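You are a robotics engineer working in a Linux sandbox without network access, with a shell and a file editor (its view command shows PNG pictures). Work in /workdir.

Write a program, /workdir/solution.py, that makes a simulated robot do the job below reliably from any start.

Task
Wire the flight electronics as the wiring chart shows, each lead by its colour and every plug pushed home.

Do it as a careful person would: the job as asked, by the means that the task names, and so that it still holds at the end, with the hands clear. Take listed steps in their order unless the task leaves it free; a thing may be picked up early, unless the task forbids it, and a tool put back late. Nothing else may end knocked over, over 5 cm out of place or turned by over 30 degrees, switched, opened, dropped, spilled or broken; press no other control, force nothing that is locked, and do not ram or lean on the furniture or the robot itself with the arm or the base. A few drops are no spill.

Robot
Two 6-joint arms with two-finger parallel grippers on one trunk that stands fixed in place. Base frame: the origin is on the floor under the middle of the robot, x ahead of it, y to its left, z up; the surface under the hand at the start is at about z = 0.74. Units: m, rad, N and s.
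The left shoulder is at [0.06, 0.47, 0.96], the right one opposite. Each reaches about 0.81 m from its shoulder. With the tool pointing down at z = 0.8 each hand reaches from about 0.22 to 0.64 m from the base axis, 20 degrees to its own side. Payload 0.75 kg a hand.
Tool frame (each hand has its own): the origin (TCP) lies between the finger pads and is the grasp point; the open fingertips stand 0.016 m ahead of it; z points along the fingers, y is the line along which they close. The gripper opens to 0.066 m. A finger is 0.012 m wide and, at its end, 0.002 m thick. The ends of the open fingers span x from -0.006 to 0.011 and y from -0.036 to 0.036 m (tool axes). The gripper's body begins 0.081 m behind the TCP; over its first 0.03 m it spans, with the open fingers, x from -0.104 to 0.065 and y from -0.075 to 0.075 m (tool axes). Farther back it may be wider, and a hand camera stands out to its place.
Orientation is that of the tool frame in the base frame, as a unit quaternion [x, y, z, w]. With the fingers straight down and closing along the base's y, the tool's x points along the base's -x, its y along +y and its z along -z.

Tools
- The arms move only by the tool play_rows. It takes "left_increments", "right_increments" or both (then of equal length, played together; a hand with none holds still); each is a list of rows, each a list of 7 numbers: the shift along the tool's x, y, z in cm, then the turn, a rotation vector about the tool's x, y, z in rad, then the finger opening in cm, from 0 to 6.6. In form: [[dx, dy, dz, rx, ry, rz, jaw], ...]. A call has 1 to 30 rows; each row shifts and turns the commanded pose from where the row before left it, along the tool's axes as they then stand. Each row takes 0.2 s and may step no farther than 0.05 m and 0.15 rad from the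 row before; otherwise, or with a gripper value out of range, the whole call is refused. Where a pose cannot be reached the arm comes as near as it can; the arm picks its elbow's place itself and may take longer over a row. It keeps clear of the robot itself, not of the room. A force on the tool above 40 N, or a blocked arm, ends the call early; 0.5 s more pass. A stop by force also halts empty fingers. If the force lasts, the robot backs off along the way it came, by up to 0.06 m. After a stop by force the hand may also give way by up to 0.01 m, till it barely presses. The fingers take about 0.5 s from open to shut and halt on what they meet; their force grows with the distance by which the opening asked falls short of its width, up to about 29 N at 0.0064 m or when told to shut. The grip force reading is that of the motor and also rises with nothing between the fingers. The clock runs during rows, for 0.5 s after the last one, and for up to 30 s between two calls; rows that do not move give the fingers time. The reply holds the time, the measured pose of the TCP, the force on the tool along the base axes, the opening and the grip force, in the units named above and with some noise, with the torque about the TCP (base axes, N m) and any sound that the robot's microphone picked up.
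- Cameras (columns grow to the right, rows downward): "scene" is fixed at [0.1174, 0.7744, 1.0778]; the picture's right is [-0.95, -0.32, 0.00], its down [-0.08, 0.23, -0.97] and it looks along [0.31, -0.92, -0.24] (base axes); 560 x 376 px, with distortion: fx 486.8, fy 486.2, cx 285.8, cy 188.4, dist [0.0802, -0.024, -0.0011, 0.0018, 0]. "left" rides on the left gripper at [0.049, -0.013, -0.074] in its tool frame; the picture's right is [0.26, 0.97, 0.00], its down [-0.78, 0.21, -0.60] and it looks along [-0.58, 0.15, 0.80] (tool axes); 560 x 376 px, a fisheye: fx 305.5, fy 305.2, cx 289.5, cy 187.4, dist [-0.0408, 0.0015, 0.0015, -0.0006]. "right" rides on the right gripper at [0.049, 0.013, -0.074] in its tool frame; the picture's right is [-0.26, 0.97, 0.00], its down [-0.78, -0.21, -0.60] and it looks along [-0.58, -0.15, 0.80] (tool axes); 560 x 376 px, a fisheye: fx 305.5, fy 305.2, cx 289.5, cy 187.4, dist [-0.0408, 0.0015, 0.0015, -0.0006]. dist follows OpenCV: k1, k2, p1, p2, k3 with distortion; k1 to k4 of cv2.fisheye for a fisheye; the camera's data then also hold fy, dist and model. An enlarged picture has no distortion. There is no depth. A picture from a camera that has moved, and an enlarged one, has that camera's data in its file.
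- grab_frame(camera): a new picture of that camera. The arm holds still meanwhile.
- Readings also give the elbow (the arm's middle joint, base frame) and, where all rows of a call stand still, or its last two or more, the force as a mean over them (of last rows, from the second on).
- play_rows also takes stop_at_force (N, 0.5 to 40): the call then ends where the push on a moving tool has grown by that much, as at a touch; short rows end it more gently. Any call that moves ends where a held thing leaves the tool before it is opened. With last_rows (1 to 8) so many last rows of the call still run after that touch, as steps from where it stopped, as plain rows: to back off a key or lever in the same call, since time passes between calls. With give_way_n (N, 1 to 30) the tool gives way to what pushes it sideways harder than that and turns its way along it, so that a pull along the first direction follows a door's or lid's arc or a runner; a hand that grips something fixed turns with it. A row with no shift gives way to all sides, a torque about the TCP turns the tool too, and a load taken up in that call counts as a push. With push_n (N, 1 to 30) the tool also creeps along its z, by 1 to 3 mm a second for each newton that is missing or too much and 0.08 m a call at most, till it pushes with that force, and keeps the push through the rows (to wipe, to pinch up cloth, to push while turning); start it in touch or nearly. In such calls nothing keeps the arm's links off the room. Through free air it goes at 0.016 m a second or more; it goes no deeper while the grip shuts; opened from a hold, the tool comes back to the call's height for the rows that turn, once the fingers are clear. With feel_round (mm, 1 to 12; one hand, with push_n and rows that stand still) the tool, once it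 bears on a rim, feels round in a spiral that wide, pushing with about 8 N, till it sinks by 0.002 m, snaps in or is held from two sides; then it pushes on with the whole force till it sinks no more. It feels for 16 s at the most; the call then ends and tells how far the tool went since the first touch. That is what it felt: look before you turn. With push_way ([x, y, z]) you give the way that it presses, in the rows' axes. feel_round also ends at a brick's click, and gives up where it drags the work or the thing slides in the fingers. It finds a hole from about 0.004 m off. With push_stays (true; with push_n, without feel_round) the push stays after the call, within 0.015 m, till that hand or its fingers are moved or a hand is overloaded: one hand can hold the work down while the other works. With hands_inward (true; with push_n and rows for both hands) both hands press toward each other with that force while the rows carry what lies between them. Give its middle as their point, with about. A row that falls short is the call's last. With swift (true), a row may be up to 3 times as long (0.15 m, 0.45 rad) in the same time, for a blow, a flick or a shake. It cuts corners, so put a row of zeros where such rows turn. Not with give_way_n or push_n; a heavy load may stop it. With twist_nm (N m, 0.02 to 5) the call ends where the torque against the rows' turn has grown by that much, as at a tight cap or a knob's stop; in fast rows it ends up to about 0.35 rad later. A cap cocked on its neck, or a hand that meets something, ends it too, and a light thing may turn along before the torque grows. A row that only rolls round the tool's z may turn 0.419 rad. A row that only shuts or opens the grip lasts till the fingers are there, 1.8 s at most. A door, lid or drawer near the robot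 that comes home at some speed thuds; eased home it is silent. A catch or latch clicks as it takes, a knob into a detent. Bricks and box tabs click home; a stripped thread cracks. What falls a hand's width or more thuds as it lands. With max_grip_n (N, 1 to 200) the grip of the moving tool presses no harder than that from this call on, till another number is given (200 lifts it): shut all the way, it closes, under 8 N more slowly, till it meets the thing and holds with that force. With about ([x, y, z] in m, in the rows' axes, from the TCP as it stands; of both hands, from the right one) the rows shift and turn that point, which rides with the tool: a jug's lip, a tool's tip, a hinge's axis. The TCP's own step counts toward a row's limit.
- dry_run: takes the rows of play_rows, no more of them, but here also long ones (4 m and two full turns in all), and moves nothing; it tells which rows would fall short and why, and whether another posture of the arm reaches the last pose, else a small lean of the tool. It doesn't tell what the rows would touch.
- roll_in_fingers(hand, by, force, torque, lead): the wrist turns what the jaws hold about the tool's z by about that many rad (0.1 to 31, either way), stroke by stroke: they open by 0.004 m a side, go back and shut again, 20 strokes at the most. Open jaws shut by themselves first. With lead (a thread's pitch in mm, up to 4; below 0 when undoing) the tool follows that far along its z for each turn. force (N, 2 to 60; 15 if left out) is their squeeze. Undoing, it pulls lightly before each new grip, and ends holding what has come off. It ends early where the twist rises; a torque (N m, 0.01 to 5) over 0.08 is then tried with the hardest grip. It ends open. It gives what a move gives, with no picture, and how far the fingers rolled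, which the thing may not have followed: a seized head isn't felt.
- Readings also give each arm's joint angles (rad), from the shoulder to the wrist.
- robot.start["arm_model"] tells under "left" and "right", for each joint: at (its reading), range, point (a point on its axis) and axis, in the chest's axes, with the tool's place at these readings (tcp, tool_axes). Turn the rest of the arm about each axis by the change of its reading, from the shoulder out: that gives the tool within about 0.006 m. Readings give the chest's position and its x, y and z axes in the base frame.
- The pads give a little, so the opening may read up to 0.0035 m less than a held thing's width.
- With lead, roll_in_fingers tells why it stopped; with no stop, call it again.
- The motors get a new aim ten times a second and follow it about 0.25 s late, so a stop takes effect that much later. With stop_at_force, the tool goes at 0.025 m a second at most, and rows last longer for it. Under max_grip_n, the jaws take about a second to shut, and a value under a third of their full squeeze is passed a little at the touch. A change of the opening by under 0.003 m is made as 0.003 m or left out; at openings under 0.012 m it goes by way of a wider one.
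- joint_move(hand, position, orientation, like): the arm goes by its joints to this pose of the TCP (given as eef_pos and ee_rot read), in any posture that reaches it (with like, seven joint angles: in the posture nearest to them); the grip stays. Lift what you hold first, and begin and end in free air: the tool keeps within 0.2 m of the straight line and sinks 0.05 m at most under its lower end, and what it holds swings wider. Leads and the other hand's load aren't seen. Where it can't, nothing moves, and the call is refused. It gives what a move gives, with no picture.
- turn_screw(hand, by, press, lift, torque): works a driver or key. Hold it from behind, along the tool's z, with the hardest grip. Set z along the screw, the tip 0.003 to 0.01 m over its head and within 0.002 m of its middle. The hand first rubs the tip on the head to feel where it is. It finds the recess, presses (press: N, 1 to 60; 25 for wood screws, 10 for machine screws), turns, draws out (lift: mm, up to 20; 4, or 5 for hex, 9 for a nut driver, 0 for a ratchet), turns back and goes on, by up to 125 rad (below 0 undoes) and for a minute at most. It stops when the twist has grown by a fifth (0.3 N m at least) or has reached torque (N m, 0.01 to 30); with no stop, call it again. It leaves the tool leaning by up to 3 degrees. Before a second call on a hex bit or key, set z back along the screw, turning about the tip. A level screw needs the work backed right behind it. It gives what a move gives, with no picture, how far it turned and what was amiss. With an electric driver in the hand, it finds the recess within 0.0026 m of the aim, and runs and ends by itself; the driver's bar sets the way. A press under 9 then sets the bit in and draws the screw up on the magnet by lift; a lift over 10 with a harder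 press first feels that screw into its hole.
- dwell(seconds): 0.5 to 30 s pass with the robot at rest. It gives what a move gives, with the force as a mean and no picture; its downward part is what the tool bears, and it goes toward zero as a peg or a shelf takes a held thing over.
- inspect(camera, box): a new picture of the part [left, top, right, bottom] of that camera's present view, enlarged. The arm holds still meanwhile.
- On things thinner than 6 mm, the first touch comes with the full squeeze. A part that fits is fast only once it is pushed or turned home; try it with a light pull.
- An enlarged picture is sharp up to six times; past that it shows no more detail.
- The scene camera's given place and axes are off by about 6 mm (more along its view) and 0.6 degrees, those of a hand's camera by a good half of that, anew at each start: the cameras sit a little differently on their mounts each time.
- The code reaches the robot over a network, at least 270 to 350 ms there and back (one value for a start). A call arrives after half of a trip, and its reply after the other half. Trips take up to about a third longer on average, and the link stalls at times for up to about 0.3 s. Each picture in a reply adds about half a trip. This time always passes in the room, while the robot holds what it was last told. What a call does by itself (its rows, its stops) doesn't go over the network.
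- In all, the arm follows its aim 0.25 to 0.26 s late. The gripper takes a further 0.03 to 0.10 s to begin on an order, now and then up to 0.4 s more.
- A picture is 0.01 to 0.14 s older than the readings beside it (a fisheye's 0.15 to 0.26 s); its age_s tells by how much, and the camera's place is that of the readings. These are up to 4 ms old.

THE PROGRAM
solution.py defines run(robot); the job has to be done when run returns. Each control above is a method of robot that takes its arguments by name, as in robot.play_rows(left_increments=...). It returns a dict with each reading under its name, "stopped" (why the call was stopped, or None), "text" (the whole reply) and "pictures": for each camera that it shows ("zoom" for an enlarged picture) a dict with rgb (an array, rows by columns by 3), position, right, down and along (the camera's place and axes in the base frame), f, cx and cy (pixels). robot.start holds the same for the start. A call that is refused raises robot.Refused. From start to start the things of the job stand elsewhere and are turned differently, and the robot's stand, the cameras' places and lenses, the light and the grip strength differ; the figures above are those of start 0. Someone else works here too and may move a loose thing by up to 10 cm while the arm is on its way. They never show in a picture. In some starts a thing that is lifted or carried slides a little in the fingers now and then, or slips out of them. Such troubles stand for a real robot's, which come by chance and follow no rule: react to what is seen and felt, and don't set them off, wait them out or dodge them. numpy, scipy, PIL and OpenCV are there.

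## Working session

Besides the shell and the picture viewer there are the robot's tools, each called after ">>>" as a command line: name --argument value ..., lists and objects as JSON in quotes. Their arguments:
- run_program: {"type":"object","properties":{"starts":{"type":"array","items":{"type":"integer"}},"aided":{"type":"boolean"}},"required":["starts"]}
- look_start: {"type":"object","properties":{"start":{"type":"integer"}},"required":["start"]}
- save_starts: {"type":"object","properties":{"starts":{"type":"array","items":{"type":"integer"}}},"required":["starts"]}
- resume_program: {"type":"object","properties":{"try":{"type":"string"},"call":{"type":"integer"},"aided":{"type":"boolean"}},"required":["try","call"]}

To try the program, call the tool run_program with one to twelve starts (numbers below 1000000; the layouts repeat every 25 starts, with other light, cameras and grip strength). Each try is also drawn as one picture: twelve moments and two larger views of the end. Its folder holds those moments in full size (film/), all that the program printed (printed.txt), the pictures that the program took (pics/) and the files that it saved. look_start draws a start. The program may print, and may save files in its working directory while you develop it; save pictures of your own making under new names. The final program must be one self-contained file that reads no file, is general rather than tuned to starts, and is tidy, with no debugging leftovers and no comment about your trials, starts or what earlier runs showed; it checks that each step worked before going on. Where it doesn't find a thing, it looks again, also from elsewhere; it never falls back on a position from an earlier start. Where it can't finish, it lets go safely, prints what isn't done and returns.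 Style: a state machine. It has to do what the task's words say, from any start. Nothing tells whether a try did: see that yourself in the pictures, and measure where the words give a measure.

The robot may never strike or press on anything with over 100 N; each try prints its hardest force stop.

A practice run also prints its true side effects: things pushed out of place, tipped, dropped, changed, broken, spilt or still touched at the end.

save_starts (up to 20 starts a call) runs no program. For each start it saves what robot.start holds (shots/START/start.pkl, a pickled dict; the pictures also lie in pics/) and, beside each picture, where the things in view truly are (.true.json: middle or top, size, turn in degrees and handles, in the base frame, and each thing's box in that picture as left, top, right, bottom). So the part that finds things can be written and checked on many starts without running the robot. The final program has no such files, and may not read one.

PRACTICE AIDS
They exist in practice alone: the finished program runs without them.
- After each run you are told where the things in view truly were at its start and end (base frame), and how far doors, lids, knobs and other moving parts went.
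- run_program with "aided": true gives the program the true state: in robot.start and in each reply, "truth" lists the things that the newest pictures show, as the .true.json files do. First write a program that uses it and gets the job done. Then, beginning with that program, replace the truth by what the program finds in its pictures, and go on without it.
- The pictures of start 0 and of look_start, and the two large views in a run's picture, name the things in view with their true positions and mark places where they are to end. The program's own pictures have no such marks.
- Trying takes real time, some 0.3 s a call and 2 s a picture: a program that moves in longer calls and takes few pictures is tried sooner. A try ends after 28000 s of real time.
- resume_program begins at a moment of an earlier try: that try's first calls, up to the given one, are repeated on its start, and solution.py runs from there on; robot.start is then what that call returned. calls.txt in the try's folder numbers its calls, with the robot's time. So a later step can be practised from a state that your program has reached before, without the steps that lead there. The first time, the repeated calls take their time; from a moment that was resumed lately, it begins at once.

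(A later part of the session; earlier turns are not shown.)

```bash
cd /workdir; cat src/a_geom.py; cat src/c_bench.py; cut -c1-200 src/b_words.py | head -40
```

```text
import cv2
import numpy as np
from scipy.spatial.transform import Rotation

MM = 0.001
DEG = np.pi / 180
EX, EY, EZ = np.eye(3)


# ---------------------------------------------------------------------------------------------
# Geometry. A pose is a 4 x 4 matrix; a step is (shift, turn) in the outer frame's axes.
# ---------------------------------------------------------------------------------------------

def turn(vector):
    return cv2.Rodrigues(np.asarray(vector, float).reshape(3))[0]


def turn_of(matrix):
    return Rotation.from_matrix(matrix).as_rotvec()


def pose(place=(0, 0, 0), axes=None):
    out = np.eye(4)
    out[:3, 3] = place
    if axes is not None:
        out[:3, :3] = axes
    return out


def inverse(frame):
    return pose(-frame[:3, :3].T @ frame[:3, 3], frame[:3, :3].T)


def apply(frame, points):
    return points @ frame[:3, :3].T + frame[:3, 3]


def stepped(frame, step):
    return pose(frame[:3, 3] + step[:3], turn(step[3:6]) @ frame[:3, :3])


def step_between(first, second):
    return np.r_[second[:3, 3] - first[:3, 3], turn_of(second[:3, :3] @ first[:3, :3].T)]


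def square(matrix):
    return Rotation.from_matrix(np.array(matrix, float)).as_matrix()


def unit(vectors):
    return vectors / (np.linalg.norm(vectors, axis=-1, keepdims=True) + 1e-12)


def heading(direction):
    return np.arctan2(direction[1], direction[0])


def wrapped(angle):
    return (angle + np.pi) % (2 * np.pi) - np.pi


def spread(shift, angle):
    """Covariance of a pose that is good to about this shift and this angle."""
    return np.diag(np.r_[np.broadcast_to(shift, 3), np.broadcast_to(angle, 3)] ** 2)


def sample(image, pixels):
    """Image values at an array of (column, row) places."""
    shape = pixels.shape[:-1]
    grid = pixels.astype(np.float32).reshape(-1, shape[-1], 2)
    return cv2.remap(image, grid, None, cv2.INTER_LINEAR).reshape(shape + image.shape[2:])


def crest(values):
    """Place (between samples) and height of the highest value in each row."""
    rows = np.arange(len(values))
    at = 1 + np.argmax(values[:, 1:-1], axis=1)
    before, top, after = values[rows, at - 1], values[rows, at], values[rows, at + 1]
    bend = np.minimum(before + after - 2 * top, -1e-9)
    is_crest = (top >= before) & (top >= after)
    return at + np.clip((before - after) / (2 * bend), -1, 1), np.where(is_crest, top, 0)


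class Picture:
    """A hand camera's picture, plain or enlarged, with the camera's pose as the arm reads it."""

    def __init__(self, data):
        self.rgb = np.asarray(data["rgb"], np.float32)
        self.grey = np.sqrt(self.rgb.mean(axis=2) + 6)
        self.size = np.array(self.grey.shape[::-1])
        self.focal = np.array([data["f"], data.get("fy", data["f"])], float)
        self.centre = np.array([data["cx"], data["cy"]], float)
        self.fisheye = np.array(data["dist"], float) if data.get("model") == "fisheye" else None
        axes = np.array([data["right"], data["down"], data["along"]], float).T
        self.read = pose(data["position"], square(axes))

    def project(self, points):
        """Pixels of points given in the camera's frame."""
        if self.fisheye is None:
            flat = points[..., :2] / np.maximum(points[..., 2:], 1e-4)
        else:
            radius = np.hypot(points[..., 0], points[..., 1]) + 1e-12
            angle = np.arctan2(radius, points[..., 2])
            bent = angle * np.polyval(np.r_[self.fisheye[::-1], 1], np.minimum(angle, 1.4) ** 2)
            flat = points[..., :2] * (bent / radius)[..., None]
        return flat * self.focal + self.centre

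    def rays(self, pixels):
        """Unit directions, in the camera's frame, of these pixels."""
        flat = (np.asarray(pixels, float) - self.centre) / self.focal
        if self.fisheye is None:
            return unit(np.concatenate([flat, np.ones(flat.shape[:-1] + (1,))], axis=-1))
        bent = np.linalg.norm(flat, axis=-1, keepdims=True) + 1e-12
        angle = bent
        for _ in range(6):
            angle = bent / np.polyval(np.r_[self.fisheye[::-1], 1], angle ** 2)
        return np.concatenate([flat / bent * np.sin(angle), np.cos(angle)], axis=-1)

    def shows(self, pixels, margin=2):
        inside = np.all((pixels > margin) & (pixels < self.size - 1 - margin), axis=-1)
        if self.fisheye is not None:
            inside &= np.linalg.norm((pixels - self.centre) / self.focal, axis=-1) < 0.98
        return inside


def fit_pose(residuals, start, prior, covariance, scale, rounds=3):
    """Robust least squares for a pose. Returns it, its covariance and the residuals' weights."""
    frame, information = start, np.linalg.inv(covariance)
    for _ in range(rounds):
        now = residuals(frame)
        slopes = np.stack([(residuals(stepped(frame, s)) - now) / 1e-6 for s in np.eye(6) * 1e-6], 1)
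        weights = 1 / (1 + (now / scale) ** 2) ** 2
        normal = slopes.T @ (slopes * weights[:, None]) + information
        pull = slopes.T @ (weights * now) + information @ step_between(prior, frame)
        frame = stepped(frame, -np.linalg.solve(normal, pull))
    return frame, np.linalg.inv(normal), weights


# ---------------------------------------------------------------------------------------------
# The row of units. Bench frame: x into the units' fronts, y to the left, z up from the mat.
# ---------------------------------------------------------------------------------------------

SOCKET_HEIGHT = 32 * MM
LABEL_HEIGHT = 51 * MM
SOCKET_PROUD = 0.5 * MM
UNIT_HEIGHT = 60 * MM

# Mouth of each kind of socket: width and height in mm, and whether it is round.
MOUTHS = {"jack": (4.4, 4.4, True), "barrel": (6.5, 6.5, True), "flat": (13.4, 5.6, False),
          "square": (13.1, 9.1, False), "video": (15.2, 5.6, False)}

# Each unit: the colour of its case, and whether its print is lighter than the case.
UNITS = {"RANGE FINDER": ((200, 200, 195), False), "POSITIONING UNIT": ((190, 135, 25), False),
         "FLIGHT COMPUTER": ((40, 44, 55), True), "POWER MODULE": ((150, 35, 40), True),
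         "VIDEO RADIO": ((65, 100, 85), True), "SURVEY CAMERA": ((115, 118, 130), True)}


def outlines(word):
    """The closed outlines of a word in m, each with the ink on its left."""
    return [np.array([point.split(",") for point in part.split()], float) * 0.1 * MM
            for part in WORDS[word].split("|")]


def along_outline(corners, spacing):
    """Points along a closed outline, clear of sharp corners, and the normals to its left."""
    sides = np.roll(corners, -1, axis=0) - corners
    points, normals = [], []
    for corner, side in zip(corners, sides):
        length = np.linalg.norm(side)
        count = max(1, int(length / spacing))
        for share in (np.arange(count) + 0.5) / count:
            points.append(corner + share * side)
            normals.append(np.array([-side[1], side[0]]) / length)
    return np.array(points), np.array(normals)


class Port:
    """A labelled socket. Its edges are points on the front, with normals toward the light side."""

    def __init__(self, owner, word, kind, y):
        self.owner, self.word, self.kind = owner, word, kind
        self.name = f"{owner} {word}"
        self.place = np.array([0, y * MM, SOCKET_HEIGHT])
        width, height, is_round = MOUTHS[kind]
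        if is_round:
            angles = np.arange(20) * np.pi / 10
            mouth = np.c_[np.cos(angles), np.sin(angles)]
        else:
            mouth = np.array([[-1, -1], [1, -1], [1, 1], [-1, 1]])
        rim, inward = along_outline(mouth * [width, height] * MM / 2, 0.7 * MM)
        letters = [along_outline(part, 0.9 * MM) for part in outlines(word)]
        ink = np.vstack([part[0] for part in letters])
        toward_ink = np.vstack([part[1] for part in letters])
        flat = np.vstack([rim + [0, SOCKET_HEIGHT], ink + [0, LABEL_HEIGHT]])
        normals = np.vstack([-inward, toward_ink if UNITS[owner][1] else -toward_ink])
        self.points = np.c_[np.zeros(len(flat)), y * MM - flat[:, 0], flat[:, 1]]
        self.normals = np.c_[np.zeros(len(flat)), -normals[:, 0], normals[:, 1]]
        self.on_socket = np.arange(len(flat)) < len(rim)
        self.points[self.on_socket, 0] = -SOCKET_PROUD


PORTS = {port.name: port for port in (
    Port("RANGE FINDER", "DATA", "jack", 237.16),
    Port("POSITIONING UNIT", "DATA", "flat", 146.73),
    Port("FLIGHT COMPUTER", "RANGE", "jack", 63.43),
    Port("FLIGHT COMPUTER", "GPS", "flat", 21.14),
    Port("FLIGHT COMPUTER", "POWER", "barrel", -21.14),
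    Port("FLIGHT COMPUTER", "LINK", "square", -63.43),
    Port("POWER MODULE", "5 V", "barrel", -138.0),
    Port("POWER MODULE", "12 V", "barrel", -182.16),
    Port("VIDEO RADIO", "POWER", "barrel", -257.73),
    Port("VIDEO RADIO", "LINK", "square", -301.02),
    Port("VIDEO RADIO", "VIDEO", "video", -344.34),
    Port("SURVEY CAMERA", "VIDEO", "video", -431.9))}


class Fix:
    """Where a picture was taken from, in the bench frame, and how much of each port it matched."""

    def __init__(self, camera, covariance, labels=None, sockets=None):
        self.camera, self.covariance = camera, covariance
        self.labels, self.sockets = labels or {}, sockets or {}
        self.support = sum(self.labels.values())


def ports_in_view(picture, camera, margin=0.0):
    seen = []
    for port in PORTS.values():
        corners = port.place + [[0, a, b] for a in (-0.012 - margin, 0, 0.012 + margin)
                                for b in (-margin, 0.02 + margin)]
        local = apply(inverse(camera), corners)
        facing = -camera[0, 3] / np.linalg.norm(local.mean(axis=0))
        detail = picture.focal[0] * MM / np.linalg.norm(local.mean(axis=0))
        if picture.shows(picture.project(local)).any() and facing > 0.3 and detail * facing > 0.55:
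            seen.append(port)
    return seen


def port_scores(picture, camera, port, reach, cell):
    """How well the port's edges match at each shift in the plane of the fronts."""
    margin = int(round(reach / cell))
    columns, rows = int(0.040 / cell), int(0.033 / cell)
    left, top = port.place[1] + 0.020, LABEL_HEIGHT + 0.007
    y, z = np.meshgrid(left - (np.arange(columns + 2 * margin) - margin) * cell,
                       top - (np.arange(rows + 2 * margin) - margin) * cell)
    pixels = picture.project(apply(inverse(camera), np.stack([0 * y, y, z], axis=-1)))
    front = cv2.GaussianBlur(sample(picture.grey, pixels), (0, 0), 1.0)
    slopes = np.dstack(np.gradient(front)[::-1]) * picture.shows(pixels, 6)[..., None]
    slopes /= np.sqrt((slopes ** 2).sum(axis=2, keepdims=True) + 0.12 ** 2)
    model = np.zeros((rows, columns, 2), np.float32)
    weights = np.where(port.on_socket, 2.0, 1.0)
    cells = np.round((np.array([top, left]) - port.points[:, [2, 1]]) / cell).astype(int)
    np.add.at(model, tuple(cells.T), -port.normals[:, 1:] * weights[:, None] / weights.sum())
    return cv2.matchTemplate(slopes.astype(np.float32), model, cv2.TM_CCORR)


def roughly_placed(picture, camera, covariance, reach, slack):
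    """Corrects a camera pose by the shift at which the ports in view match best."""
    ports = ports_in_view(picture, camera, reach / 2)
    if not ports:
        return camera, 0.0
    cell = 0.4 * MM if reach < 0.015 else 0.6 * MM
    maps = [port_scores(picture, camera, port, reach, cell) for port in ports]
    give = int(round(slack / cell))
    window = np.ones((2 * give + 1, 2 * give + 1), np.uint8)
    total = sum(np.maximum(cv2.dilate(scores, window), 0) ** 2 for scores in maps)
    row, column = np.unravel_index(np.argmax(total), total.shape)
    near = np.zeros(total.shape, bool)
    near[max(row - give, 0):row + give + 1, max(column - give, 0):column + give + 1] = True
    best = [np.max(scores[near]) for scores in maps]
    points, pixels = [], []
    for port, scores, score in zip(ports, maps, best):
        if score >= max(0.09, 0.55 * max(best)):
            at = np.array(np.unravel_index(np.argmax(np.where(near, scores, -1)), total.shape))
            down, right = (at - total.shape[0] // 2) * cell
            points.append(port.place + [0, 0, 0.012])
            pixels.append(picture.project(apply(inverse(camera), points[-1] - [0, right, down])))
    if not points:
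        return camera, 0.0
    points, pixels = np.array(points), np.array(pixels)
    sigma = 0.4 * MM * picture.focal[0] / np.linalg.norm(points - camera[:3, 3], axis=1)[:, None]

    def residuals(frame):
        return ((picture.project(apply(inverse(frame), points)) - pixels) / sigma).ravel()

    placed = fit_pose(residuals, camera, camera, covariance, 1e3)[0]
    return fit_pose(residuals, placed, camera, covariance, 4.0)[0], float(np.sqrt(total.max()))


def finely_placed(picture, camera, prior, covariance):
    """Fits the camera pose to the edges of the labels and sockets."""
    fix = Fix(prior, covariance)
    for reach in np.array([1.3, 1.0, 0.7, 0.5]) * MM:
        ports = ports_in_view(picture, camera)
        if not ports:
            return fix
        points = np.vstack([port.points for port in ports])
        normals = np.vstack([port.normals for port in ports])
        view = inverse(camera)
        middle = picture.project(apply(view, points))
        ahead = picture.project(apply(view, points + MM * np.cross(EX, normals))) - middle
        across = unit(ahead[:, ::-1] * [1, -1])
        gain = ((picture.project(apply(view, points + MM * normals)) - middle) * across).sum(axis=1)
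        across, gain = across * np.sign(gain)[:, None], np.abs(gain)
        stride = np.maximum(gain * reach / MM, 1.5) / 4
        lines = middle[:, None] + (stride[:, None] * np.arange(-6, 7))[..., None] * across[:, None]
        profiles = sample(picture.grey, lines)
        at, height = crest(profiles[:, 2:] - profiles[:, :-2])
        found = picture.shows(lines).all(axis=1) & (height / stride * np.sqrt(gain) > 0.45)
        if found.sum() < 15:
            return fix
        edges = middle + ((at - 5) * stride)[:, None] * across
        sigma = np.hypot(0.45, 0.1 * gain)

        def residuals(frame):
            offsets = picture.project(apply(inverse(frame), points[found])) - edges[found]
            return (offsets * across[found]).sum(axis=1) / sigma[found]

        camera, fitted, _ = fit_pose(residuals, camera, prior, covariance, 5.0 * reach / MM, 2)
    found[found] = np.abs(residuals(camera)) < 1.6
    hits = np.split(found, np.cumsum([len(port.points) for port in ports])[:-1])
    return Fix(camera, fitted,
               {port.name: hit[~port.on_socket].mean() for port, hit in zip(ports, hits)},
               {port.name: hit[port.on_socket].mean() for port, hit in zip(ports, hits)})


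def locate(picture, prior, covariance, reach=0.008):
    """The camera's pose in the bench frame, from a picture and a guess good to about `reach`."""
    camera, score = roughly_placed(picture, prior, covariance, reach, reach / 4)
    if score == 0:
        return Fix(prior, covariance)
    if reach > 0.005:
        camera = roughly_placed(picture, camera, covariance, 0.004, 0.0025)[0]
    return finely_placed(picture, camera, prior, covariance)


# Outlines of the printed port names, in 0.1 mm about the middle of the word (right, up).
WORDS = {
    "DATA": (
        "-171,52 -171,-41 -127,-41 -115,-39 -104,-32 -94,-20 -89,-2 -89,19 -96,35 -108,46 -125,51 "
        "| -152,39 -135,39 -125,37 -116,33 -109,23 -106,9 -108,-6 -113,-19 -123,-26 -133,-28 "
        "-151,-28 -153,-26 -153,35 | -43,52 -78,-42 -59,-41 -51,-18 -16,-18 -13,-20 -6,-42 13,-42 "
        "-21,51 | -33,37 -30,34 -19,-1 -20,-4 -43,-4 -46,-2 | 8,50 8,39 36,38 39,37 39,-40 40,-42 "
        "55,-42 56,-40 57,36 59,38 88,38 88,50 86,51 9,51 | 118,51 85,-42 102,-42 110,-21 112,-18 "
        "145,-18 149,-19 156,-42 173,-42 140,50 138,51 | 128,36 131,33 144,-3 141,-5 117,-4 "
        "115,-2 "),
    "RANGE": (
        "-170,36 -170,-31 -168,-32 -156,-32 -156,-8 -154,-7 -141,-7 -138,-8 -124,-32 -109,-32 "
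        "-110,-28 -126,-4 -115,2 -111,12 -111,18 -115,29 -123,34 -133,36 | -153,25 -133,24 "
        "-126,20 -126,11 -133,5 -154,5 -156,7 -156,23 | -104,-32 -89,-32 -84,-15 -60,-15 -57,-17 "
        "-52,-32 -39,-33 -39,-30 -61,35 -64,36 -79,36 | -71,24 -62,-2 -63,-4 -79,-4 -79,-2 | "
        "-27,36 -29,34 -29,-32 -18,-32 -16,-31 -16,13 -15,16 11,-31 14,-32 29,-32 29,36 18,36 "
        "16,34 16,-15 -11,34 -14,36 | 45,27 39,15 38,-4 42,-18 49,-27 62,-33 75,-34 91,-31 "
        "104,-23 105,1 103,4 77,4 75,2 75,-8 89,-8 91,-10 90,-17 81,-21 71,-22 63,-20 57,-15 "
        "53,-5 53,12 59,21 66,25 76,25 84,23 90,16 93,16 103,19 102,24 96,31 84,36 70,37 56,34 | "
        "117,36 117,-31 119,-32 171,-32 172,-23 169,-21 133,-21 131,-19 132,-7 133,-5 164,-5 "
        "167,-3 167,5 165,7 133,7 132,11 132,24 168,24 170,26 171,35 166,36 "),
    "GPS": (
        "-129,32 -136,14 -137,-9 -131,-27 -120,-38 -103,-45 -83,-46 -61,-41 -46,-32 -47,2 -48,4 "
        "-87,4 -87,-11 -66,-11 -64,-13 -64,-23 -66,-26 -82,-31 -95,-31 -105,-27 -112,-20 -117,-7 "
        "-117,13 -112,23 -107,29 -98,33 -85,34 -74,30 -66,20 -63,20 -48,25 -54,35 -61,41 -76,49 "
        "-98,50 -117,43 | -29,47 -28,-45 -9,-45 -10,-12 24,-11 35,-6 41,0 46,10 46,27 41,38 30,46 "
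        "15,48 -27,48 | -10,31 -8,33 13,33 21,31 27,24 26,11 21,5 15,3 -10,3 | 62,36 59,27 59,16 "
        "63,7 75,-1 109,-8 116,-16 116,-24 110,-30 93,-32 80,-29 73,-18 56,-21 56,-25 61,-34 "
        "70,-42 86,-46 107,-46 124,-41 132,-33 135,-24 135,-11 130,-2 119,6 85,14 79,19 77,25 "
        "80,32 91,35 107,33 114,23 131,25 132,28 126,39 116,47 100,49 82,48 69,43 "),
    "POWER": (
        "-171,34 -171,-30 -157,-30 -157,-10 -157,-8 -133,-8 -123,-1 -119,8 -118,18 -120,25 "
        "-127,31 -138,34 | -157,24 -137,24 -132,18 -132,7 -139,2 -157,2 -157,5 | -103,28 -110,18 "
        "-112,5 -111,-9 -105,-21 -96,-28 -84,-31 -69,-30 -56,-24 -49,-13 -47,0 -49,15 -55,26 "
        "-64,33 -77,36 -91,34 | -89,23 -82,25 -73,25 -66,20 -63,13 -61,5 -62,-8 -66,-16 -74,-21 "
        "-87,-21 -96,-12 -98,-3 -98,9 -95,18 | -43,34 -26,-30 -10,-30 2,19 13,-30 29,-30 45,34 "
        "32,34 22,-12 20,-14 10,33 7,34 -7,34 -17,-17 -29,34 | 51,34 51,-30 103,-30 103,-22 "
        "102,-20 66,-20 64,-18 64,-3 97,-3 98,-2 98,5 97,7 64,7 64,24 100,24 102,27 101,34 | "
        "114,34 114,-30 127,-30 127,-6 142,-6 157,-30 171,-30 170,-27 156,-4 165,2 169,10 169,20 "
        "166,27 159,32 151,34 | 129,24 150,24 156,19 156,10 149,4 127,4 127,23 "),
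```

```bash
cd /workdir; cat src/d_plug.py; cat src/e_arm.py
```

```text
# ---------------------------------------------------------------------------------------------
# Plugs. Plug frame: origin in the middle of the shoulder, x along the nose, z up as it lies.
# ---------------------------------------------------------------------------------------------

CORD_RADIUS = 2.0 * MM


class Shape:
    """A kind of plug, in mm: a round or flat body with a boot behind it and a nose in front."""

    def __init__(self, length, width, height, is_round, nose, rounding, boot):
        self.length, self.width, self.height = length * MM, width * MM, height * MM
        self.is_round, self.nose = is_round, nose * MM
        self.boot_length = boot[0] * MM
        self.back = -(self.length + self.boot_length)
        self.body = self.rounded_body(rounding * MM)
        self.boot = np.vstack([self.ring(-self.length, boot[1] * MM), self.ring(self.back, boot[2] * MM)])
        self.cord = np.vstack([self.ring(self.back, 1.15 * CORD_RADIUS),
                               self.ring(self.back - 8 * MM, 1.5 * CORD_RADIUS)])

    @staticmethod
    def ring(x, radius):
        angles = np.arange(32) * np.pi / 16
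        return np.c_[np.full(32, x), radius * np.cos(angles), radius * np.sin(angles)]

    def rounded_body(self, rounding):
        arc = np.linspace(0, np.pi / 2, 4)
        if self.is_round:
            return np.vstack([self.ring(-self.length / 2 + end * (self.length / 2 - rounding * (1 - np.sin(a))),
                                        self.width / 2 - rounding * (1 - np.cos(a)))
                              for end in (-1, 1) for a in arc])
        octant = np.array([[np.cos(a) * np.cos(b), np.cos(a) * np.sin(b), np.sin(a)] for a in arc for b in arc])
        core = np.array([self.length, self.width, self.height]) / 2 - rounding
        signs = np.array([[a, b, c] for a in (-1, 1) for b in (-1, 1) for c in (-1, 1)])
        return (signs[:, None] * (core + rounding * octant)).reshape(-1, 3) - [self.length / 2, 0, 0]


SHAPES = {"jack": Shape(28.4, 11.2, 11.2, True, 12, 0.5, (12, 4.05, 2.6)),
          "barrel": Shape(28.2, 12.2, 12.2, True, 8, 0.6, (12, 4.05, 2.6)),
          "flat": Shape(28.4, 17.3, 10.2, False, 8, 1.4, (12, 4.05, 2.6)),
          "square": Shape(28.0, 17.2, 13.2, False, 11, 1.5, (12, 4.05, 2.6)),
          "video": Shape(28.2, 19.4, 10.5, False, 8, 1.4, (12, 4.05, 2.6))}

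# Each lead: its kind of plug, and its hue and least saturation against the mat.
LEADS = {"green": ("jack", -135, 32, 0.35), "blue": ("flat", 130, 35, 0.22),
         "red": ("barrel", -9, 19, 0.45), "orange": ("barrel", -45, 18, 0.45),
         "yellow": ("square", -80, 18, 0.45), "white": ("video", None, None, None)}


def shape_of(colour):
    return SHAPES[LEADS[colour][0]]


def ramp(values, middle, width):
    return np.clip((values - middle) / width + 0.5, 0, 1)


def chroma_of(rgb):
    logs = np.log(rgb + 8)
    return np.stack([logs[..., 0] - logs[..., 1], logs[..., 2] - logs[..., 1]], axis=-1), logs.mean(axis=-1)


def mat_colour(picture):
    """Chroma and brightness of the pale blue mat, which fills the upper part of the pictures."""
    chroma, level = chroma_of(cv2.blur(picture.rgb, (5, 5))[:picture.size[1] * 6 // 10:4, ::4].reshape(-1, 3))
    blueness = chroma[:, 1] - chroma[:, 0]
    pale_blue = (blueness > 0.08) & (blueness < 0.62) & (np.abs(chroma.sum(axis=1) - 0.06) < 0.2) & (level > 4.0)
    if pale_blue.sum() < 50:
        return np.array([-0.13, 0.2]), np.log(130)
    return np.median(chroma[pale_blue], axis=0), np.median(level[pale_blue])


def likeness(rgb, colour, mat):
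    """How much these pixels look like a lead of that colour, from 0 to 1."""
    chroma, level = chroma_of(rgb)
    chroma = chroma - mat[0]
    _, hue, leeway, least = LEADS[colour]
    saturation = np.linalg.norm(chroma, axis=-1)
    if hue is None:
        blueness = mat[0][1] - mat[0][0]
        paler = (chroma[..., 0] - chroma[..., 1]) / max(blueness, 0.15)
        neutral = ramp(-saturation, -(blueness + 0.12), 0.12) * ramp(-np.abs(chroma.sum(axis=-1) + 0.06), -0.22, 0.1)
        return ramp(paler, 0.45, 0.4) * neutral * ramp(level - mat[1], -0.2, 0.3)
    off_hue = np.abs(wrapped(np.arctan2(chroma[..., 1], chroma[..., 0]) - hue * DEG)) / DEG
    return ramp(saturation, least, 0.8 * least) * ramp(-off_hue, -leeway, 10)


def silhouette(picture, shape, plug, count=150):
    """Points of the outline of a plug's body and boot, its pose given in the camera's frame.

    Each point lies between two corners of the model. Returns their numbers, its share of the way
    between them and the outward normals in the picture.
    """
    corners = np.vstack([shape.body, shape.boot, shape.cord])
    pixels = picture.project(apply(plug, corners))
    starts = np.cumsum([0, len(shape.body), len(shape.boot), len(shape.cord)])
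    hulls = [first + cv2.convexHull(pixels[first:last].astype(np.float32), returnPoints=False)[:, 0]
             for first, last in zip(starts, starts[1:])]
    lengths = [np.linalg.norm(pixels[np.roll(hull, -1)] - pixels[hull], axis=1) for hull in hulls]
    spacing = max((lengths[0].sum() + lengths[1].sum()) / count, 1.5)
    found = []
    for part in (0, 1):
        hull, ends = hulls[part], np.cumsum(lengths[part])
        marks = np.arange(spacing / 2, ends[-1], spacing)
        side = np.searchsorted(ends, marks)
        first, second = hull[side], np.roll(hull, -1)[side]
        share = 1 - (ends[side] - marks) / lengths[part][side]
        run = pixels[second] - pixels[first]
        places = pixels[first] + share[:, None] * run
        normals = unit(run[:, ::-1] * [1, -1])
        normals *= np.sign(((places - pixels[hull].mean(axis=0)) * normals).sum(axis=1))[:, None]
        others = [pixels[other].astype(np.float32) for k, other in enumerate(hulls) if k != part]
        free = [all(cv2.pointPolygonTest(other, tuple(map(float, place)), True) < -0.4 * spacing for other in others)
                for place in places]
        found.append((first[free], second[free], share[free], normals[free]))
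    return [np.concatenate(column) for column in zip(*found)]


def on_model(shape, first, second, share):
    corners = np.vstack([shape.body, shape.boot])
    return corners[first] + share[:, None] * (corners[second] - corners[first])


def colour_edges(picture, colour, middle, normals, reach, mat):
    """Along each normal, where that colour ends; and whether it clearly does."""
    stride = max(reach / 6, 0.6)
    lines = middle[:, None] + (stride * np.arange(-11, 12))[:, None] * normals[:, None]
    rgb = sample(picture.rgb, lines)
    sums = np.cumsum(np.c_[np.zeros(len(rgb)), likeness(rgb, colour, mat)], axis=1)
    at = np.arange(5, 18)
    steps = ((sums[:, at - 1] - sums[:, at - 5]) - (sums[:, at + 6] - sums[:, at + 2])) / 4
    change = np.linalg.norm(np.sqrt(rgb[:, at + 1] + 6) - np.sqrt(rgb[:, at - 1] + 6), axis=-1)
    clear = steps.max(axis=1, keepdims=True)
    best = np.argmax(change * (steps > 0.7 * clear) * (0.5 + steps), axis=1)
    near = np.abs(np.arange(13) - best[:, None]) <= 1
    place, height = crest(np.where(near, change, 0))
    found = picture.shows(lines).all(axis=1) & (clear[:, 0] > 0.4) & (height > 0)
    return middle + ((place - 6) * stride)[:, None] * normals, found


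def fit_plug(picture, colour, camera, prior, covariance, reaches=(2.5, 1.6, 1.0, 0.6, 0.45)):
    """Fits a plug's pose to its outline; camera and plug are given in one frame.

    Returns the pose, its covariance and the share of the outline that matches.
    """
    shape, view, mat = shape_of(colour), inverse(camera), mat_colour(picture)
    plug, fitted = prior, covariance
    for reach in reaches:
        first, second, share, normals = silhouette(picture, shape, view @ plug)
        points = on_model(shape, first, second, share)
        gain = picture.focal[0] * MM / np.linalg.norm(apply(view @ plug, points).mean(axis=0))
        middle = picture.project(apply(view @ plug, points))
        edges, found = colour_edges(picture, colour, middle, normals, reach * gain, mat)
        if found.sum() < 12:
            return prior, covariance, 0.0
        sigma = np.hypot(0.5, 0.1 * gain)

        def residuals(frame):
            offsets = picture.project(apply(view @ frame, points[found])) - edges[found]
            return (offsets * normals[found]).sum(axis=1) / sigma

        plug, fitted, _ = fit_pose(residuals, plug, prior, covariance, max(2.2, reach * gain / sigma * 0.6), 2)
    return plug, fitted, float((np.abs(residuals(plug)) < 2).sum() / len(points))


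# ---------------------------------------------------------------------------------------------
# The arms.
# ---------------------------------------------------------------------------------------------

JOINTS = [0, 1, 3, 4, 5, 6]
STIFFNESS = np.array([65, 250, 280, 70, 140, 12])  # N m per rad
PLAY = np.array([3, 28, 17, 5, 5, 5]) * 0.001      # rad of command that friction swallows on a reversal
SAG = np.array([0, 7, 0, 5, -3, -3]) * 0.001       # reading less command, in the middle of that play
OPEN = 0.066


def tool_axes(yaw, pitch):
    """Fingers down, leaning forward by the pitch, closing across the heading."""
    return turn(yaw * EZ) @ turn(-pitch * EY) @ np.diag([-1.0, 1.0, -1.0])


def line(first, last, stride, swing=0.1):
    """Poses at even steps from the first (left out) to the last."""
    step = step_between(first, last)
    count = int(max(1, np.ceil(np.linalg.norm(step[:3]) / stride), np.ceil(np.linalg.norm(step[3:]) / swing)))
    return [stepped(first, step * (k + 1) / count) for k in range(count)]


class Arm:
    """One arm and its camera. Its joints have play, so it keeps apart what it told and what it reads."""

    def __init__(self, robot, side):
        self.robot, self.side = robot, side
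        start = robot.start
        model = start["arm_model"][side]
        chest = pose(start["chest position"], square(np.transpose(start["chest axes"])))
        self.zero = np.array(model["at"])[JOINTS]
        self.limits = np.array(model["range"])[JOINTS]
        self.pivots = apply(chest, np.array(model["point"])[JOINTS])
        self.axes = unit(np.array(model["axis"])[JOINTS] @ chest[:3, :3].T)
        self.zero_tool = chest @ pose(model["tcp"], square(np.transpose(model["tool_axes"])))
        self.read(start)
        self.aim, self.aim_joints, self.sag = self.tool, self.joints, SAG.copy()
        self.jaw = OPEN
        self.lens = Picture(start["pictures"][side])
        self.mount = inverse(self.tool) @ self.lens.read

    def forward(self, joints):
        """The tool's pose at these joint angles, and its slopes."""
        frame, axes, pivots = np.eye(4), [], []
        for angle, axis, pivot in zip(joints - self.zero, self.axes, self.pivots):
            axes.append(frame[:3, :3] @ axis)
            pivots.append(apply(frame, pivot))
            swing = turn(angle * axis)
            frame = frame @ pose(pivot - swing @ pivot, swing)
        tool = frame @ self.zero_tool
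        return tool, np.vstack([np.cross(axes, tool[:3, 3] - pivots).T, np.transpose(axes)])

    def solve(self, target, joints):
        """The joint angles near these that come closest to a pose, and the distance left."""
        weights = np.array([1, 1, 1, 0.2, 0.2, 0.2])
        for _ in range(40):
            tool, slopes = self.forward(joints)
            miss = step_between(tool, target) * weights
            if np.linalg.norm(miss) < 2e-6:
                break
            slopes = slopes * weights[:, None]
            change = np.linalg.solve(slopes.T @ slopes + 1e-6 * np.eye(6), slopes.T @ miss)
            joints = np.clip(joints + change * min(1, 0.3 / np.abs(change).max()), *self.limits.T)
        return joints, np.linalg.norm(miss)

    def read(self, reply):
        side = self.side
        self.tool = pose(reply[side + "_eef_pos"], Rotation.from_quat(reply[side + "_ee_rot"]).as_matrix())
        self.joints = self.solve(self.tool, np.array(reply[side + "_joint angles"])[JOINTS])[0]
        self.force = np.array(reply[side + "_contact_force"], float)
        self.width = reply[side + "_gripper_width"]
        self.text, self.stopped = reply["text"], reply["stopped"]

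    def play(self, aims, **options):
        """Sends the commanded pose through these poses."""
        rows = []
        for aim in aims:
            step = inverse(self.aim) @ aim
            row = np.r_[100 * step[:3, 3], turn_of(step[:3, :3])]
            rows.append([*(row * (np.abs(row).max() > 1e-7)).tolist(), 100 * self.jaw])
            self.aim = aim
        self.read(self.robot.play_rows(**{self.side + "_increments": rows}, **options))
        if self.stopped or "push_n" in options:
            self.aim, self.sag = self.tool, SAG.copy()
        self.aim_joints = self.solve(self.aim, self.joints)[0]

    def follow(self, path, **options):
        """Moves the tool, as it is read, through these poses, taking up the joints' play."""
        joints, offsets, aims = self.joints, self.joints - self.aim_joints, []
        marks, sense = joints, np.zeros(6)
        for target in path:
            joints = self.solve(target, joints)[0]
            moved = np.abs(joints - marks) > 0.0006
            sense = np.where(moved, np.sign(joints - marks), sense)
            marks = np.where(moved, joints, marks)
            offsets = np.where(sense == 0, offsets, self.sag - sense * PLAY / 2)
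            aim = self.forward(joints - offsets)[0]
            aims += line(aims[-1] if aims else self.aim, aim, 0.048, 0.14)
        before = self.joints
        for first in range(0, len(aims), 30):
            self.play(aims[first:first + 30], **options)
            if self.stopped:
                return False
        offsets = self.joints - self.aim_joints
        driven = (self.joints - before) * sense > 0.002
        self.sag = self.sag + np.where(driven, 0.4, 0) * (offsets + sense * PLAY / 2 - self.sag)
        return True

    def go(self, *targets, stride=0.03, **options):
        path = []
        for target in targets:
            path += line(path[-1] if path else self.tool, target, stride)
        return self.follow(path, **options)

    def grip(self, opening, **options):
        self.jaw = opening
        self.play([self.aim] * 2, **options)

    def look(self):
        return Picture(self.robot.grab_frame(camera=self.side)["pictures"][self.side])

    def zoom(self, point, width):
        """An enlarged picture round a point given in the camera's frame; the width is in plain pixels."""
        middle = np.clip(self.lens.project(point), width / 2, self.lens.size - width / 2)
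        box = np.round(np.r_[middle - width / 2, middle + width / 2]).astype(int).tolist()
        return Picture(self.robot.inspect(camera=self.side, box=box)["pictures"]["zoom"])
```

```bash
cd /workdir; cat dev.py; cat ex5.py; cat build.sh pr.sh showlog.py
```

```text
import pickle, time, builtins, io, glob
np.set_printoptions(suppress=True,precision=2,linewidth=170)
LOG=[]; TRACE=io.StringIO(); REPLAY=None
def print(*a): builtins.print(*a,file=TRACE)
class Rec:
    """Logs every call. With REPLAY=(run, n) the first n replies come from that run's log."""
    def __init__(s,r):
        s.r=r; s.n=0; s.Refused=r.Refused; s.start=r.start; s.old=[]
        if REPLAY:
            s.start,L=pickle.load(open(glob.glob('/workdir/runs/%s*/log.pkl'%REPLAY[0])[0],'rb')); s.old=L[:REPLAY[1]]
        s.last=s.start
    def __getattr__(s,name):
        def f(**k):
            if s.n<len(s.old):
                n0,k0,o,_=s.old[s.n]; assert n0==name,(s.n,n0,name)
                for key in k:
                    if key.endswith('increments') and (np.shape(k[key])!=np.shape(k0[key]) or not np.allclose(k[key],k0[key],atol=2e-3)): print('REPLAY DIFFERS at',s.n+1)
                k=k0
                if s.n+1==len(s.old): TRACE.seek(0); TRACE.truncate()
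            else: o=getattr(s.r,name)(**k)
            s.n+=1
            if 'clock' in o: s.last=o
            LOG.append((name,k,o,s.last))
            return o
        return f
    def save(s): pickle.dump((s.start,LOG),open('log.pkl','wb')); open('trace.txt','w').write(TRACE.getvalue())
def say(a,tag=''):
    o=a.robot.last; e=np.degrees(Rotation.from_matrix(a.tool[:3,:3]@tool_axes(0,0).T).as_euler('xyz'))
    extra=[l for l in o['text'].split('\n') if not l.startswith(('left','right','chest','clock','stops so'))]
    print(a.robot.n,tag,a.side[0],(a.tool[:3,3]*1000).round(1),e.round(1),'F',a.force,'w',a.width,'t',o['clock'],extra or '')
def show(T): return np.r_[T[:3,3]*1000,turn_of(T[:3,:3])/DEG].round(2)
REPLAY=('014',77)
B=pose([0.5139,-0.01956,0.741],turn([0,0,-0.236*DEG])); Bi=inverse(B)
class Eye:
    def __init__(s,a,e): s.a=a; s.e=np.array(e,float); s.mean=s.e.copy(); s.P0=spread(0.004,2*DEG); s.P=s.P0; s.at=a.tool
    def cam(s):
        c=Bi@s.a.tool@s.a.mount; return pose(c[:3,3]+s.e[:3],c[:3,:3]@turn(s.e[3:]))
    def age(s):
        d=step_between(s.at,s.a.tool); s.at=s.a.tool; rho=np.exp(-(np.linalg.norm(d[:3])+0.3*np.linalg.norm(d[3:])+0.001)/0.6)
        s.e=s.mean+rho*(s.e-s.mean); s.P=rho**2*s.P+(1-rho**2)*s.P0
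    def fix(s,pic,reach):
        s.age(); f=locate(pic,s.cam(),s.P,reach); c=Bi@s.a.tool@s.a.mount
        if f.support>0.3: s.e=np.r_[f.camera[:3,3]-c[:3,3],turn_of(c[:3,:3].T@f.camera[:3,:3])]; s.P=f.covariance+spread(0.0001,0.03*DEG)
        print('   fix',(s.e*[1e3,1e3,1e3,57,57,57]).round(1),{k[-9:]:round(float(v),2) for k,v in f.labels.items()})
    def reading(s,cam):
        d=step_between(s.cam(),cam); Rb=B[:3,:3]
        return stepped(s.a.tool@s.a.mount,np.r_[Rb@d[:3],Rb@d[3:]])@inverse(s.a.mount)
def one(E,colour,c,yaw,port,pitch):
    a=E.a; sh=shape_of(colour); port=PORTS[port]; pitch*=DEG; print('=====',colour,port.name)
    plug=Bi@pose([c[0],c[1],0],turn([0,0,yaw*DEG]))@pose([0.015,0,0]); plug[2,3]=sh.height/2
    def tool_for(plug,up=0):
        R=tool_axes(heading(plug[:3,0]),pitch)
        p=apply(plug,np.array([-0.018,0,0])); p[2]+=-sh.height/2-0.0015+0.016*np.cos(pitch)+0.011*np.sin(pitch)+up
        tip=R@[0.0025,0,0.010]
        return pose(p-[tip[0],tip[1],0],R)
    a.jaw=0.035
    a.go(E.reading(tool_for(plug,0.09)@a.mount),E.reading(tool_for(plug,0.025)@a.mount)); say(a,'hover')
    pic=a.look(); E.fix(pic,0.012)
    z=a.zoom(apply(inverse(E.cam())@plug,np.array([-0.015,0,0])),160)
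    plug,c,q=fit_plug(z,colour,E.cam(),plug,spread([.005,.005,.001],[.01,.01,.1]),(6,4,3,2,1,.6,.45)); print('plug',show(plug),q)
    a.go(E.reading(tool_for(plug)@a.mount),stride=0.008); say(a,'down')
    a.grip(0); say(a,'grip')
    held=inverse(E.cam())@plug; socket=pose(port.place)
    def want(gap,up=0): return pose(port.place+[-sh.nose-gap,0,up])@inverse(held)
    a.go(stepped(a.tool,[-0.015,0,0.04,0,0,0]),E.reading(want(0.03,0.004)),stride=0.015); say(a,'before')
    def measure(first=False):
        nonlocal held
        E.age(); z=a.zoom(apply(held,np.array([-0.002,0,0.006])),190)
        held,c,q=fit_plug(z,colour,np.eye(4),held,spread(0.003,3*DEG),(4,3,2,1,.6,.45)); E.fix(z,0.012 if first else 0.004)
        print('   held',show(a.mount@held),round(q,2),'tip',tip())
    def tip(): return show(inverse(socket)@E.cam()@held@pose([sh.nose,0,0]))
    measure(True)
    a.go(E.reading(want(0.030)),E.reading(want(0.012)),stride=0.006); say(a,'gap12'); measure()
    Rb=B[:3,:3]
    def slide(*moves):
        aims=[]
        for d,n in moves:
            for k in range(n): aims.append(stepped(aims[-1] if aims else a.aim,np.r_[Rb@np.array(d)/n,0,0,0]))
        a.play(aims)
    t=tip()[:3]*MM; DEEP=0.004; hit=False
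    slide(([-t[0]-0.0025,-t[1],-t[2]],3),([0.0025+DEEP,0,0],9))
    for k in range(8):
        t=tip()[:3]*MM; say(a,'poke %s'%tip())
        if t[0]>DEEP-0.0016 or a.robot.n==77: hit=True; break
        slide(([-0.012-DEEP,0,0],2),([0.0095,-0.6*t[1],-0.6*t[2]],3),([0.0025+DEEP,0,0],9))
    measure()
    if hit:
        t=tip()[:3]*MM; base=a.aim; z0=a.tool[2,3]; x0=a.tool[0,3]
        for P in (2,4,6,8,10,12,14,16,18,20,22,24):
            q=a.solve(base,a.joints)[0]; J=a.forward(a.joints)[1]
            a.play(line(a.aim,a.forward(q+J[:3].T@(Rb[:,0]*P)/STIFFNESS)[0],0.003)); say(a,'push %d %s'%(P,tip()))
            if 'heard' in a.text or a.stopped: break
            base=stepped(base,[a.tool[0,3]-x0,0,z0-a.tool[2,3],0,0,0]); x0=a.tool[0,3]
            if P%8==0: measure()
        if not a.stopped: a.play(line(a.aim,a.forward(a.joints-a.sag)[0],0.02)); say(a,'relax %s'%tip())
        measure()
    a.grip(0.028); say(a,'open')
    a.play(line(a.aim,stepped(a.aim,[-0.025,0,0.07,0,0,0]),0.015)); say(a,'up')
    E.age(); z=a.zoom(apply(inverse(E.cam()),port.place+[-0.01,0,0]),190); E.fix(z,0.006)
    p,c,q=fit_plug(z,colour,E.cam(),socket,spread(0.002,2*DEG)); print('seated',show(inverse(socket)@p),q)
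def experiment(r):
    L=Eye(Arm(r,'left'),[0]*6); R=Eye(Arm(r,'right'),[0.001,0,-0.002,-2.2*DEG,0,0])
    one(L,'green',(0.448,0.123),3,'RANGE FINDER DATA',20)
    L.a.go(pose([0.35,0.3,0.95],tool_axes(0,0.2)))
    one(R,'red',(0.426,-0.213),7,'POWER MODULE 5 V',20)
    one(R,'yellow',(0.431,-0.069),18,'FLIGHT COMPUTER LINK',30)
    one(R,'white',(0.451,-0.332),18,'SURVEY CAMERA VIDEO',15)
def run(robot):
    r=Rec(robot)
    try: experiment(r)
    finally: r.save()
#!/bin/bash
cd /workdir; cat src/[a-y]_*.py > lib.py
#!/bin/bash
sed -e "s/'stops so far[^']*',\? \?//" -e 's/the commanded pose is now the measured one/CMD=MEAS/' -e 's/(the readings are from after the stop)//' -e 's/  */ /g' -e "s/'[A-Z 0-9]*': 0.0[0-9]\?,\? \?//g" /workdir/runs/$1*/trace.txt | cut -c1-${2:-220}
import sys,pickle,cv2,numpy as np,glob
# showlog.py run cols size call...
run=glob.glob('runs/%s*'%sys.argv[1])[0]; cols,size=int(sys.argv[2]),int(sys.argv[3])
s,L=pickle.load(open(run+'/log.pkl','rb')); T=[]
for c in map(int,sys.argv[4:]):
    o=L[c-1][2]
    if not o.get('pictures'): print('no picture at',c); continue
    p=list(o['pictures'].values())[-1]; im=np.ascontiguousarray(p['rgb'][::-1,::-1,::-1]); f=size/im.shape[1]
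    im=cv2.resize(im,None,fx=f,fy=f,interpolation=cv2.INTER_AREA if f<1 else cv2.INTER_CUBIC); cv2.putText(im,str(c),(3,16),0,0.6,(0,255,255),2); T.append(im)
rows=[]
for i in range(0,len(T),cols):
    r=T[i:i+cols]; c=np.zeros((max(t.shape[0] for t in r),size*cols,3),np.uint8)
    for j,t in enumerate(r): c[:t.shape[0],j*size:j*size+t.shape[1]]=t[:,:size]
    rows.append(c)
cv2.imwrite('tmp/a.png',np.vstack(rows))
```

View /workdir/start0/pics/000_scene.png

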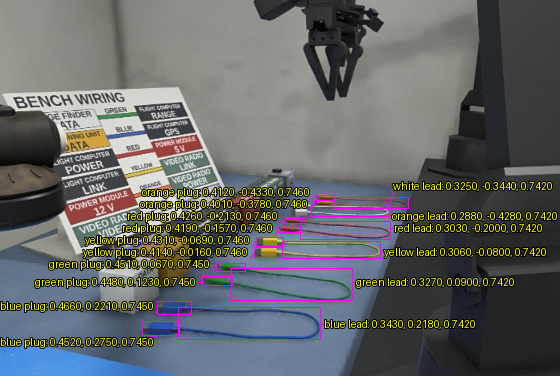

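```bash
cd /workdir; cat mg.py viz.py; ls runs/015_start0 runs/015_start0/film shots/3 shots/3/pics; cat shots/3/pics/*left*.true.json | head -60; python3 mg.py tmp/a.png 3 560 shots/{1,2,3}/pics/*left.png shots/{1,2,3}/pics/*right.png
```

```text
import sys,cv2,numpy as np
# mg.py out cols size files...
out,cols,size=sys.argv[1],int(sys.argv[2]),int(sys.argv[3])
ims=[cv2.imread(f) for f in sys.argv[4:]]
T=[]
for im,f in zip(ims,sys.argv[4:]):
    s=size/im.shape[1]; im=cv2.resize(im,None,fx=s,fy=s,interpolation=cv2.INTER_AREA if s<1 else cv2.INTER_CUBIC)
    cv2.putText(im,f.split('/')[-1][:-4],(3,14),0,0.5,(0,255,255),1); T.append(im)
rows=[]
for i in range(0,len(T),cols):
    r=T[i:i+cols]; H=max(t.shape[0] for t in r)
    c=np.zeros((H,size*cols,3),np.uint8)
    for j,t in enumerate(r): c[:t.shape[0],j*size:j*size+t.shape[1]]=t[:,:size]
    rows.append(c)
cv2.imwrite(out,np.vstack(rows))
from lib import *
def draw_plug(im,pic,colour,camera,plug,col=(255,0,255),edges=True):
    sh=shape_of(colour); V=inverse(camera)@plug
    a,b,s,n=silhouette(pic,sh,V); m=pic.project(apply(V,on_model(sh,a,b,s)))
    gain=pic.focal[0]*MM/np.linalg.norm(V[:3,3])
    e,f=colour_edges(pic,colour,m,n,0.6*gain,mat_colour(pic))
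    for p in m: cv2.circle(im,tuple(np.round(p*8).astype(int).tolist()),8,col,-1,cv2.LINE_AA,3)
    if edges:
        for p in e[f]: cv2.circle(im,tuple(np.round(p*8).astype(int).tolist()),10,(0,255,255),-1,cv2.LINE_AA,3)
    for q in ([0,0,0],[sh.nose,0,0]):
        cv2.drawMarker(im,tuple(np.round(pic.project(apply(V,np.array([q])))[0]).astype(int).tolist()),(0,0,255),cv2.MARKER_CROSS,10)
def draw_ports(im,pic,camera):
    for p in PORTS.values():
        loc=apply(inverse(camera),p.points)
        if loc[:,2].min()<0.01: continue
        for q in pic.project(loc):
            if 0<=q[0]<im.shape[1] and 0<=q[1]<im.shape[0]: im[int(q[1]+.5)%im.shape[0],int(q[0]+.5)%im.shape[1]]=(0,255,0)
def bgr(pic): return np.ascontiguousarray(pic.rgb[:,:,::-1].astype(np.uint8))
def sheet(ims,cols,w,fn='tmp/a.png'):
    T=[cv2.resize(i,None,fx=w/i.shape[1],fy=w/i.shape[1],interpolation=cv2.INTER_AREA) for i in ims]; rows=[]
    for i in range(0,len(T),cols):
        r=T[i:i+cols]; c=np.zeros((max(t.shape[0] for t in r),w*cols,3),np.uint8)
        for j,t in enumerate(r): c[:t.shape[0],j*w:j*w+t.shape[1]]=t[:,:w]
        rows.append(c)
    cv2.imwrite(fn,np.vstack(rows))
runs/015_start0:
calls.txt
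film
film.png
log.pkl
pics
printed.txt
solution.py
trace.txt

runs/015_start0/film:
00_0s.png
01_12s.png
02_34s.png
03_47s.png
04_62s.png
05_82s.png
06_97s.png
07_116s.png
08_131s.png
09_146s.png
10_171s.png
11_182s.png

shots/3:
pics
start.pkl

shots/3/pics:
000_left.json
000_left.png
000_left.true.json
000_right.json
000_right.png
000_right.true.json
000_scene.json
000_scene.png
000_scene.true.json
{"time_s": 0.0, "things": [{"name": "green lead", "centre": [0.352, 0.119, 0.743], "corners": [[0.454, 0.12, 0.746], [0.281, 0.16, 0.742], [0.276, 0.116, 0.742], [0.442, 0.067, 0.745]], "top_z": 0.746, "box": [265, 33, 370, 157]}, {"name": "green plug", "centre": [0.478, 0.116, 0.746], "size": [0.011, 0.011, 0.052], "yaw": -101.0, "tilt": 88, "foot_top_z": [0.739, 0.752], "box": [284, 155, 302, 183]}, {"name": "green plug", "centre": [0.465, 0.061, 0.745], "size": [0.011, 0.011, 0.052], "yaw": -105.0, "tilt": 90, "foot_top_z": [0.74, 0.751], "box": [249, 140, 268, 170]}, {"name": "blue lead", "centre": [0.399, 0.149, 0.742], "corners": [[0.499, 0.173, 0.745], [0.471, 0.222, 0.745], [0.321, 0.131, 0.742], [0.351, 0.09, 0.742]], "top_z": 0.745, "box": [293, 68, 359, 187]}, {"name": "blue plug", "centre": [0.49, 0.232, 0.745], "size": [0.017, 0.01, 0.047], "yaw": -62.0, "tilt": 90, "foot_top_z": [0.74, 0.75], "box": [354, 177, 367, 201]}, {"name": "blue plug", "centre": [0.518, 0.184, 0.745], "size": [0.017, 0.01, 0.047], "yaw": -61.0, "tilt": 90, "foot_top_z": [0.74, 0.75], "box": [319, 186, 334, 209]}, {"name": "red lead", "centre": [0.311, -0.122, 0.742], "corners": [[0.413, -0.123, 0.746], [0.242, -0.083, 0.742], [0.231, -0.125, 0.742], [0.398, -0.176, 0.746]], "top_z": 0.746, "box": [103, -35, 192, 108]}, {"name": "red plug", "centre": [0.434, -0.129, 0.746], "size": [0.012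, 0.012, 0.048], "yaw": -106.0, "tilt": 90, "foot_top_z": [0.74, 0.752]}, {"name": "red plug", "centre": [0.419, -0.182, 0.746], "size": [0.012, 0.012, 0.048], "yaw": -106.0, "tilt": 90, "foot_top_z": [0.74, 0.752], "box": [97, 88, 110, 115]}, {"name": "yellow lead", "centre": [0.358, -0.019, 0.742], "corners": [[0.456, -0.048, 0.746], [0.457, 0.008, 0.746], [0.278, 0.003, 0.742], [0.286, -0.044, 0.742]], "top_z": 0.746, "box": [181, 8, 248, 145]}, {"name": "yellow plug", "centre": [0.48, 0.008, 0.746], "size": [0.017, 0.013, 0.051], "yaw": -90.0, "tilt": 90, "foot_top_z": [0.74, 0.753], "box": [212, 143, 227, 174]}, {"name": "yellow plug", "centre": [0.48, -0.048, 0.746], "size": [0.017, 0.013, 0.051], "yaw": -91.0, "tilt": 90, "foot_top_z": [0.74, 0.753], "box": [178, 143, 189, 168]}, {"name": "orange lead", "centre": [0.363, -0.467, 0.742], "corners": [[0.462, -0.439, 0.746], [0.433, -0.391, 0.746], [0.285, -0.486, 0.742], [0.312, -0.525, 0.742]], "top_z": 0.746, "box": [-37, -5, 45, 129]}, {"name": "orange plug", "centre": [0.451, -0.38, 0.746], "size": [0.012, 0.012, 0.048], "yaw": -58.0, "tilt": 90, "foot_top_z": [0.74, 0.752], "box": [9, 96, 29, 127]}, {"name": "orange plug", "centre": [0.481, -0.428, 0.746], "size": [0.012, 0.012, 0.048], "yaw": -58.0, "tilt": 90, "foot_top_z": [0.74, 0.752], "box": [-2, 111, 15, 138]}, {"name": "white lead", "centre": [0.339, -0.235, 0.742], "corners": [[0.442, -0.244, 0.745], [0.273, -0.187, 0.742], [0.262, -0.23, 0.742], [0.422, -0.296, 0.745]], "top_z": 0.745, "box": [45, -15, 118, 118]}]}
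```

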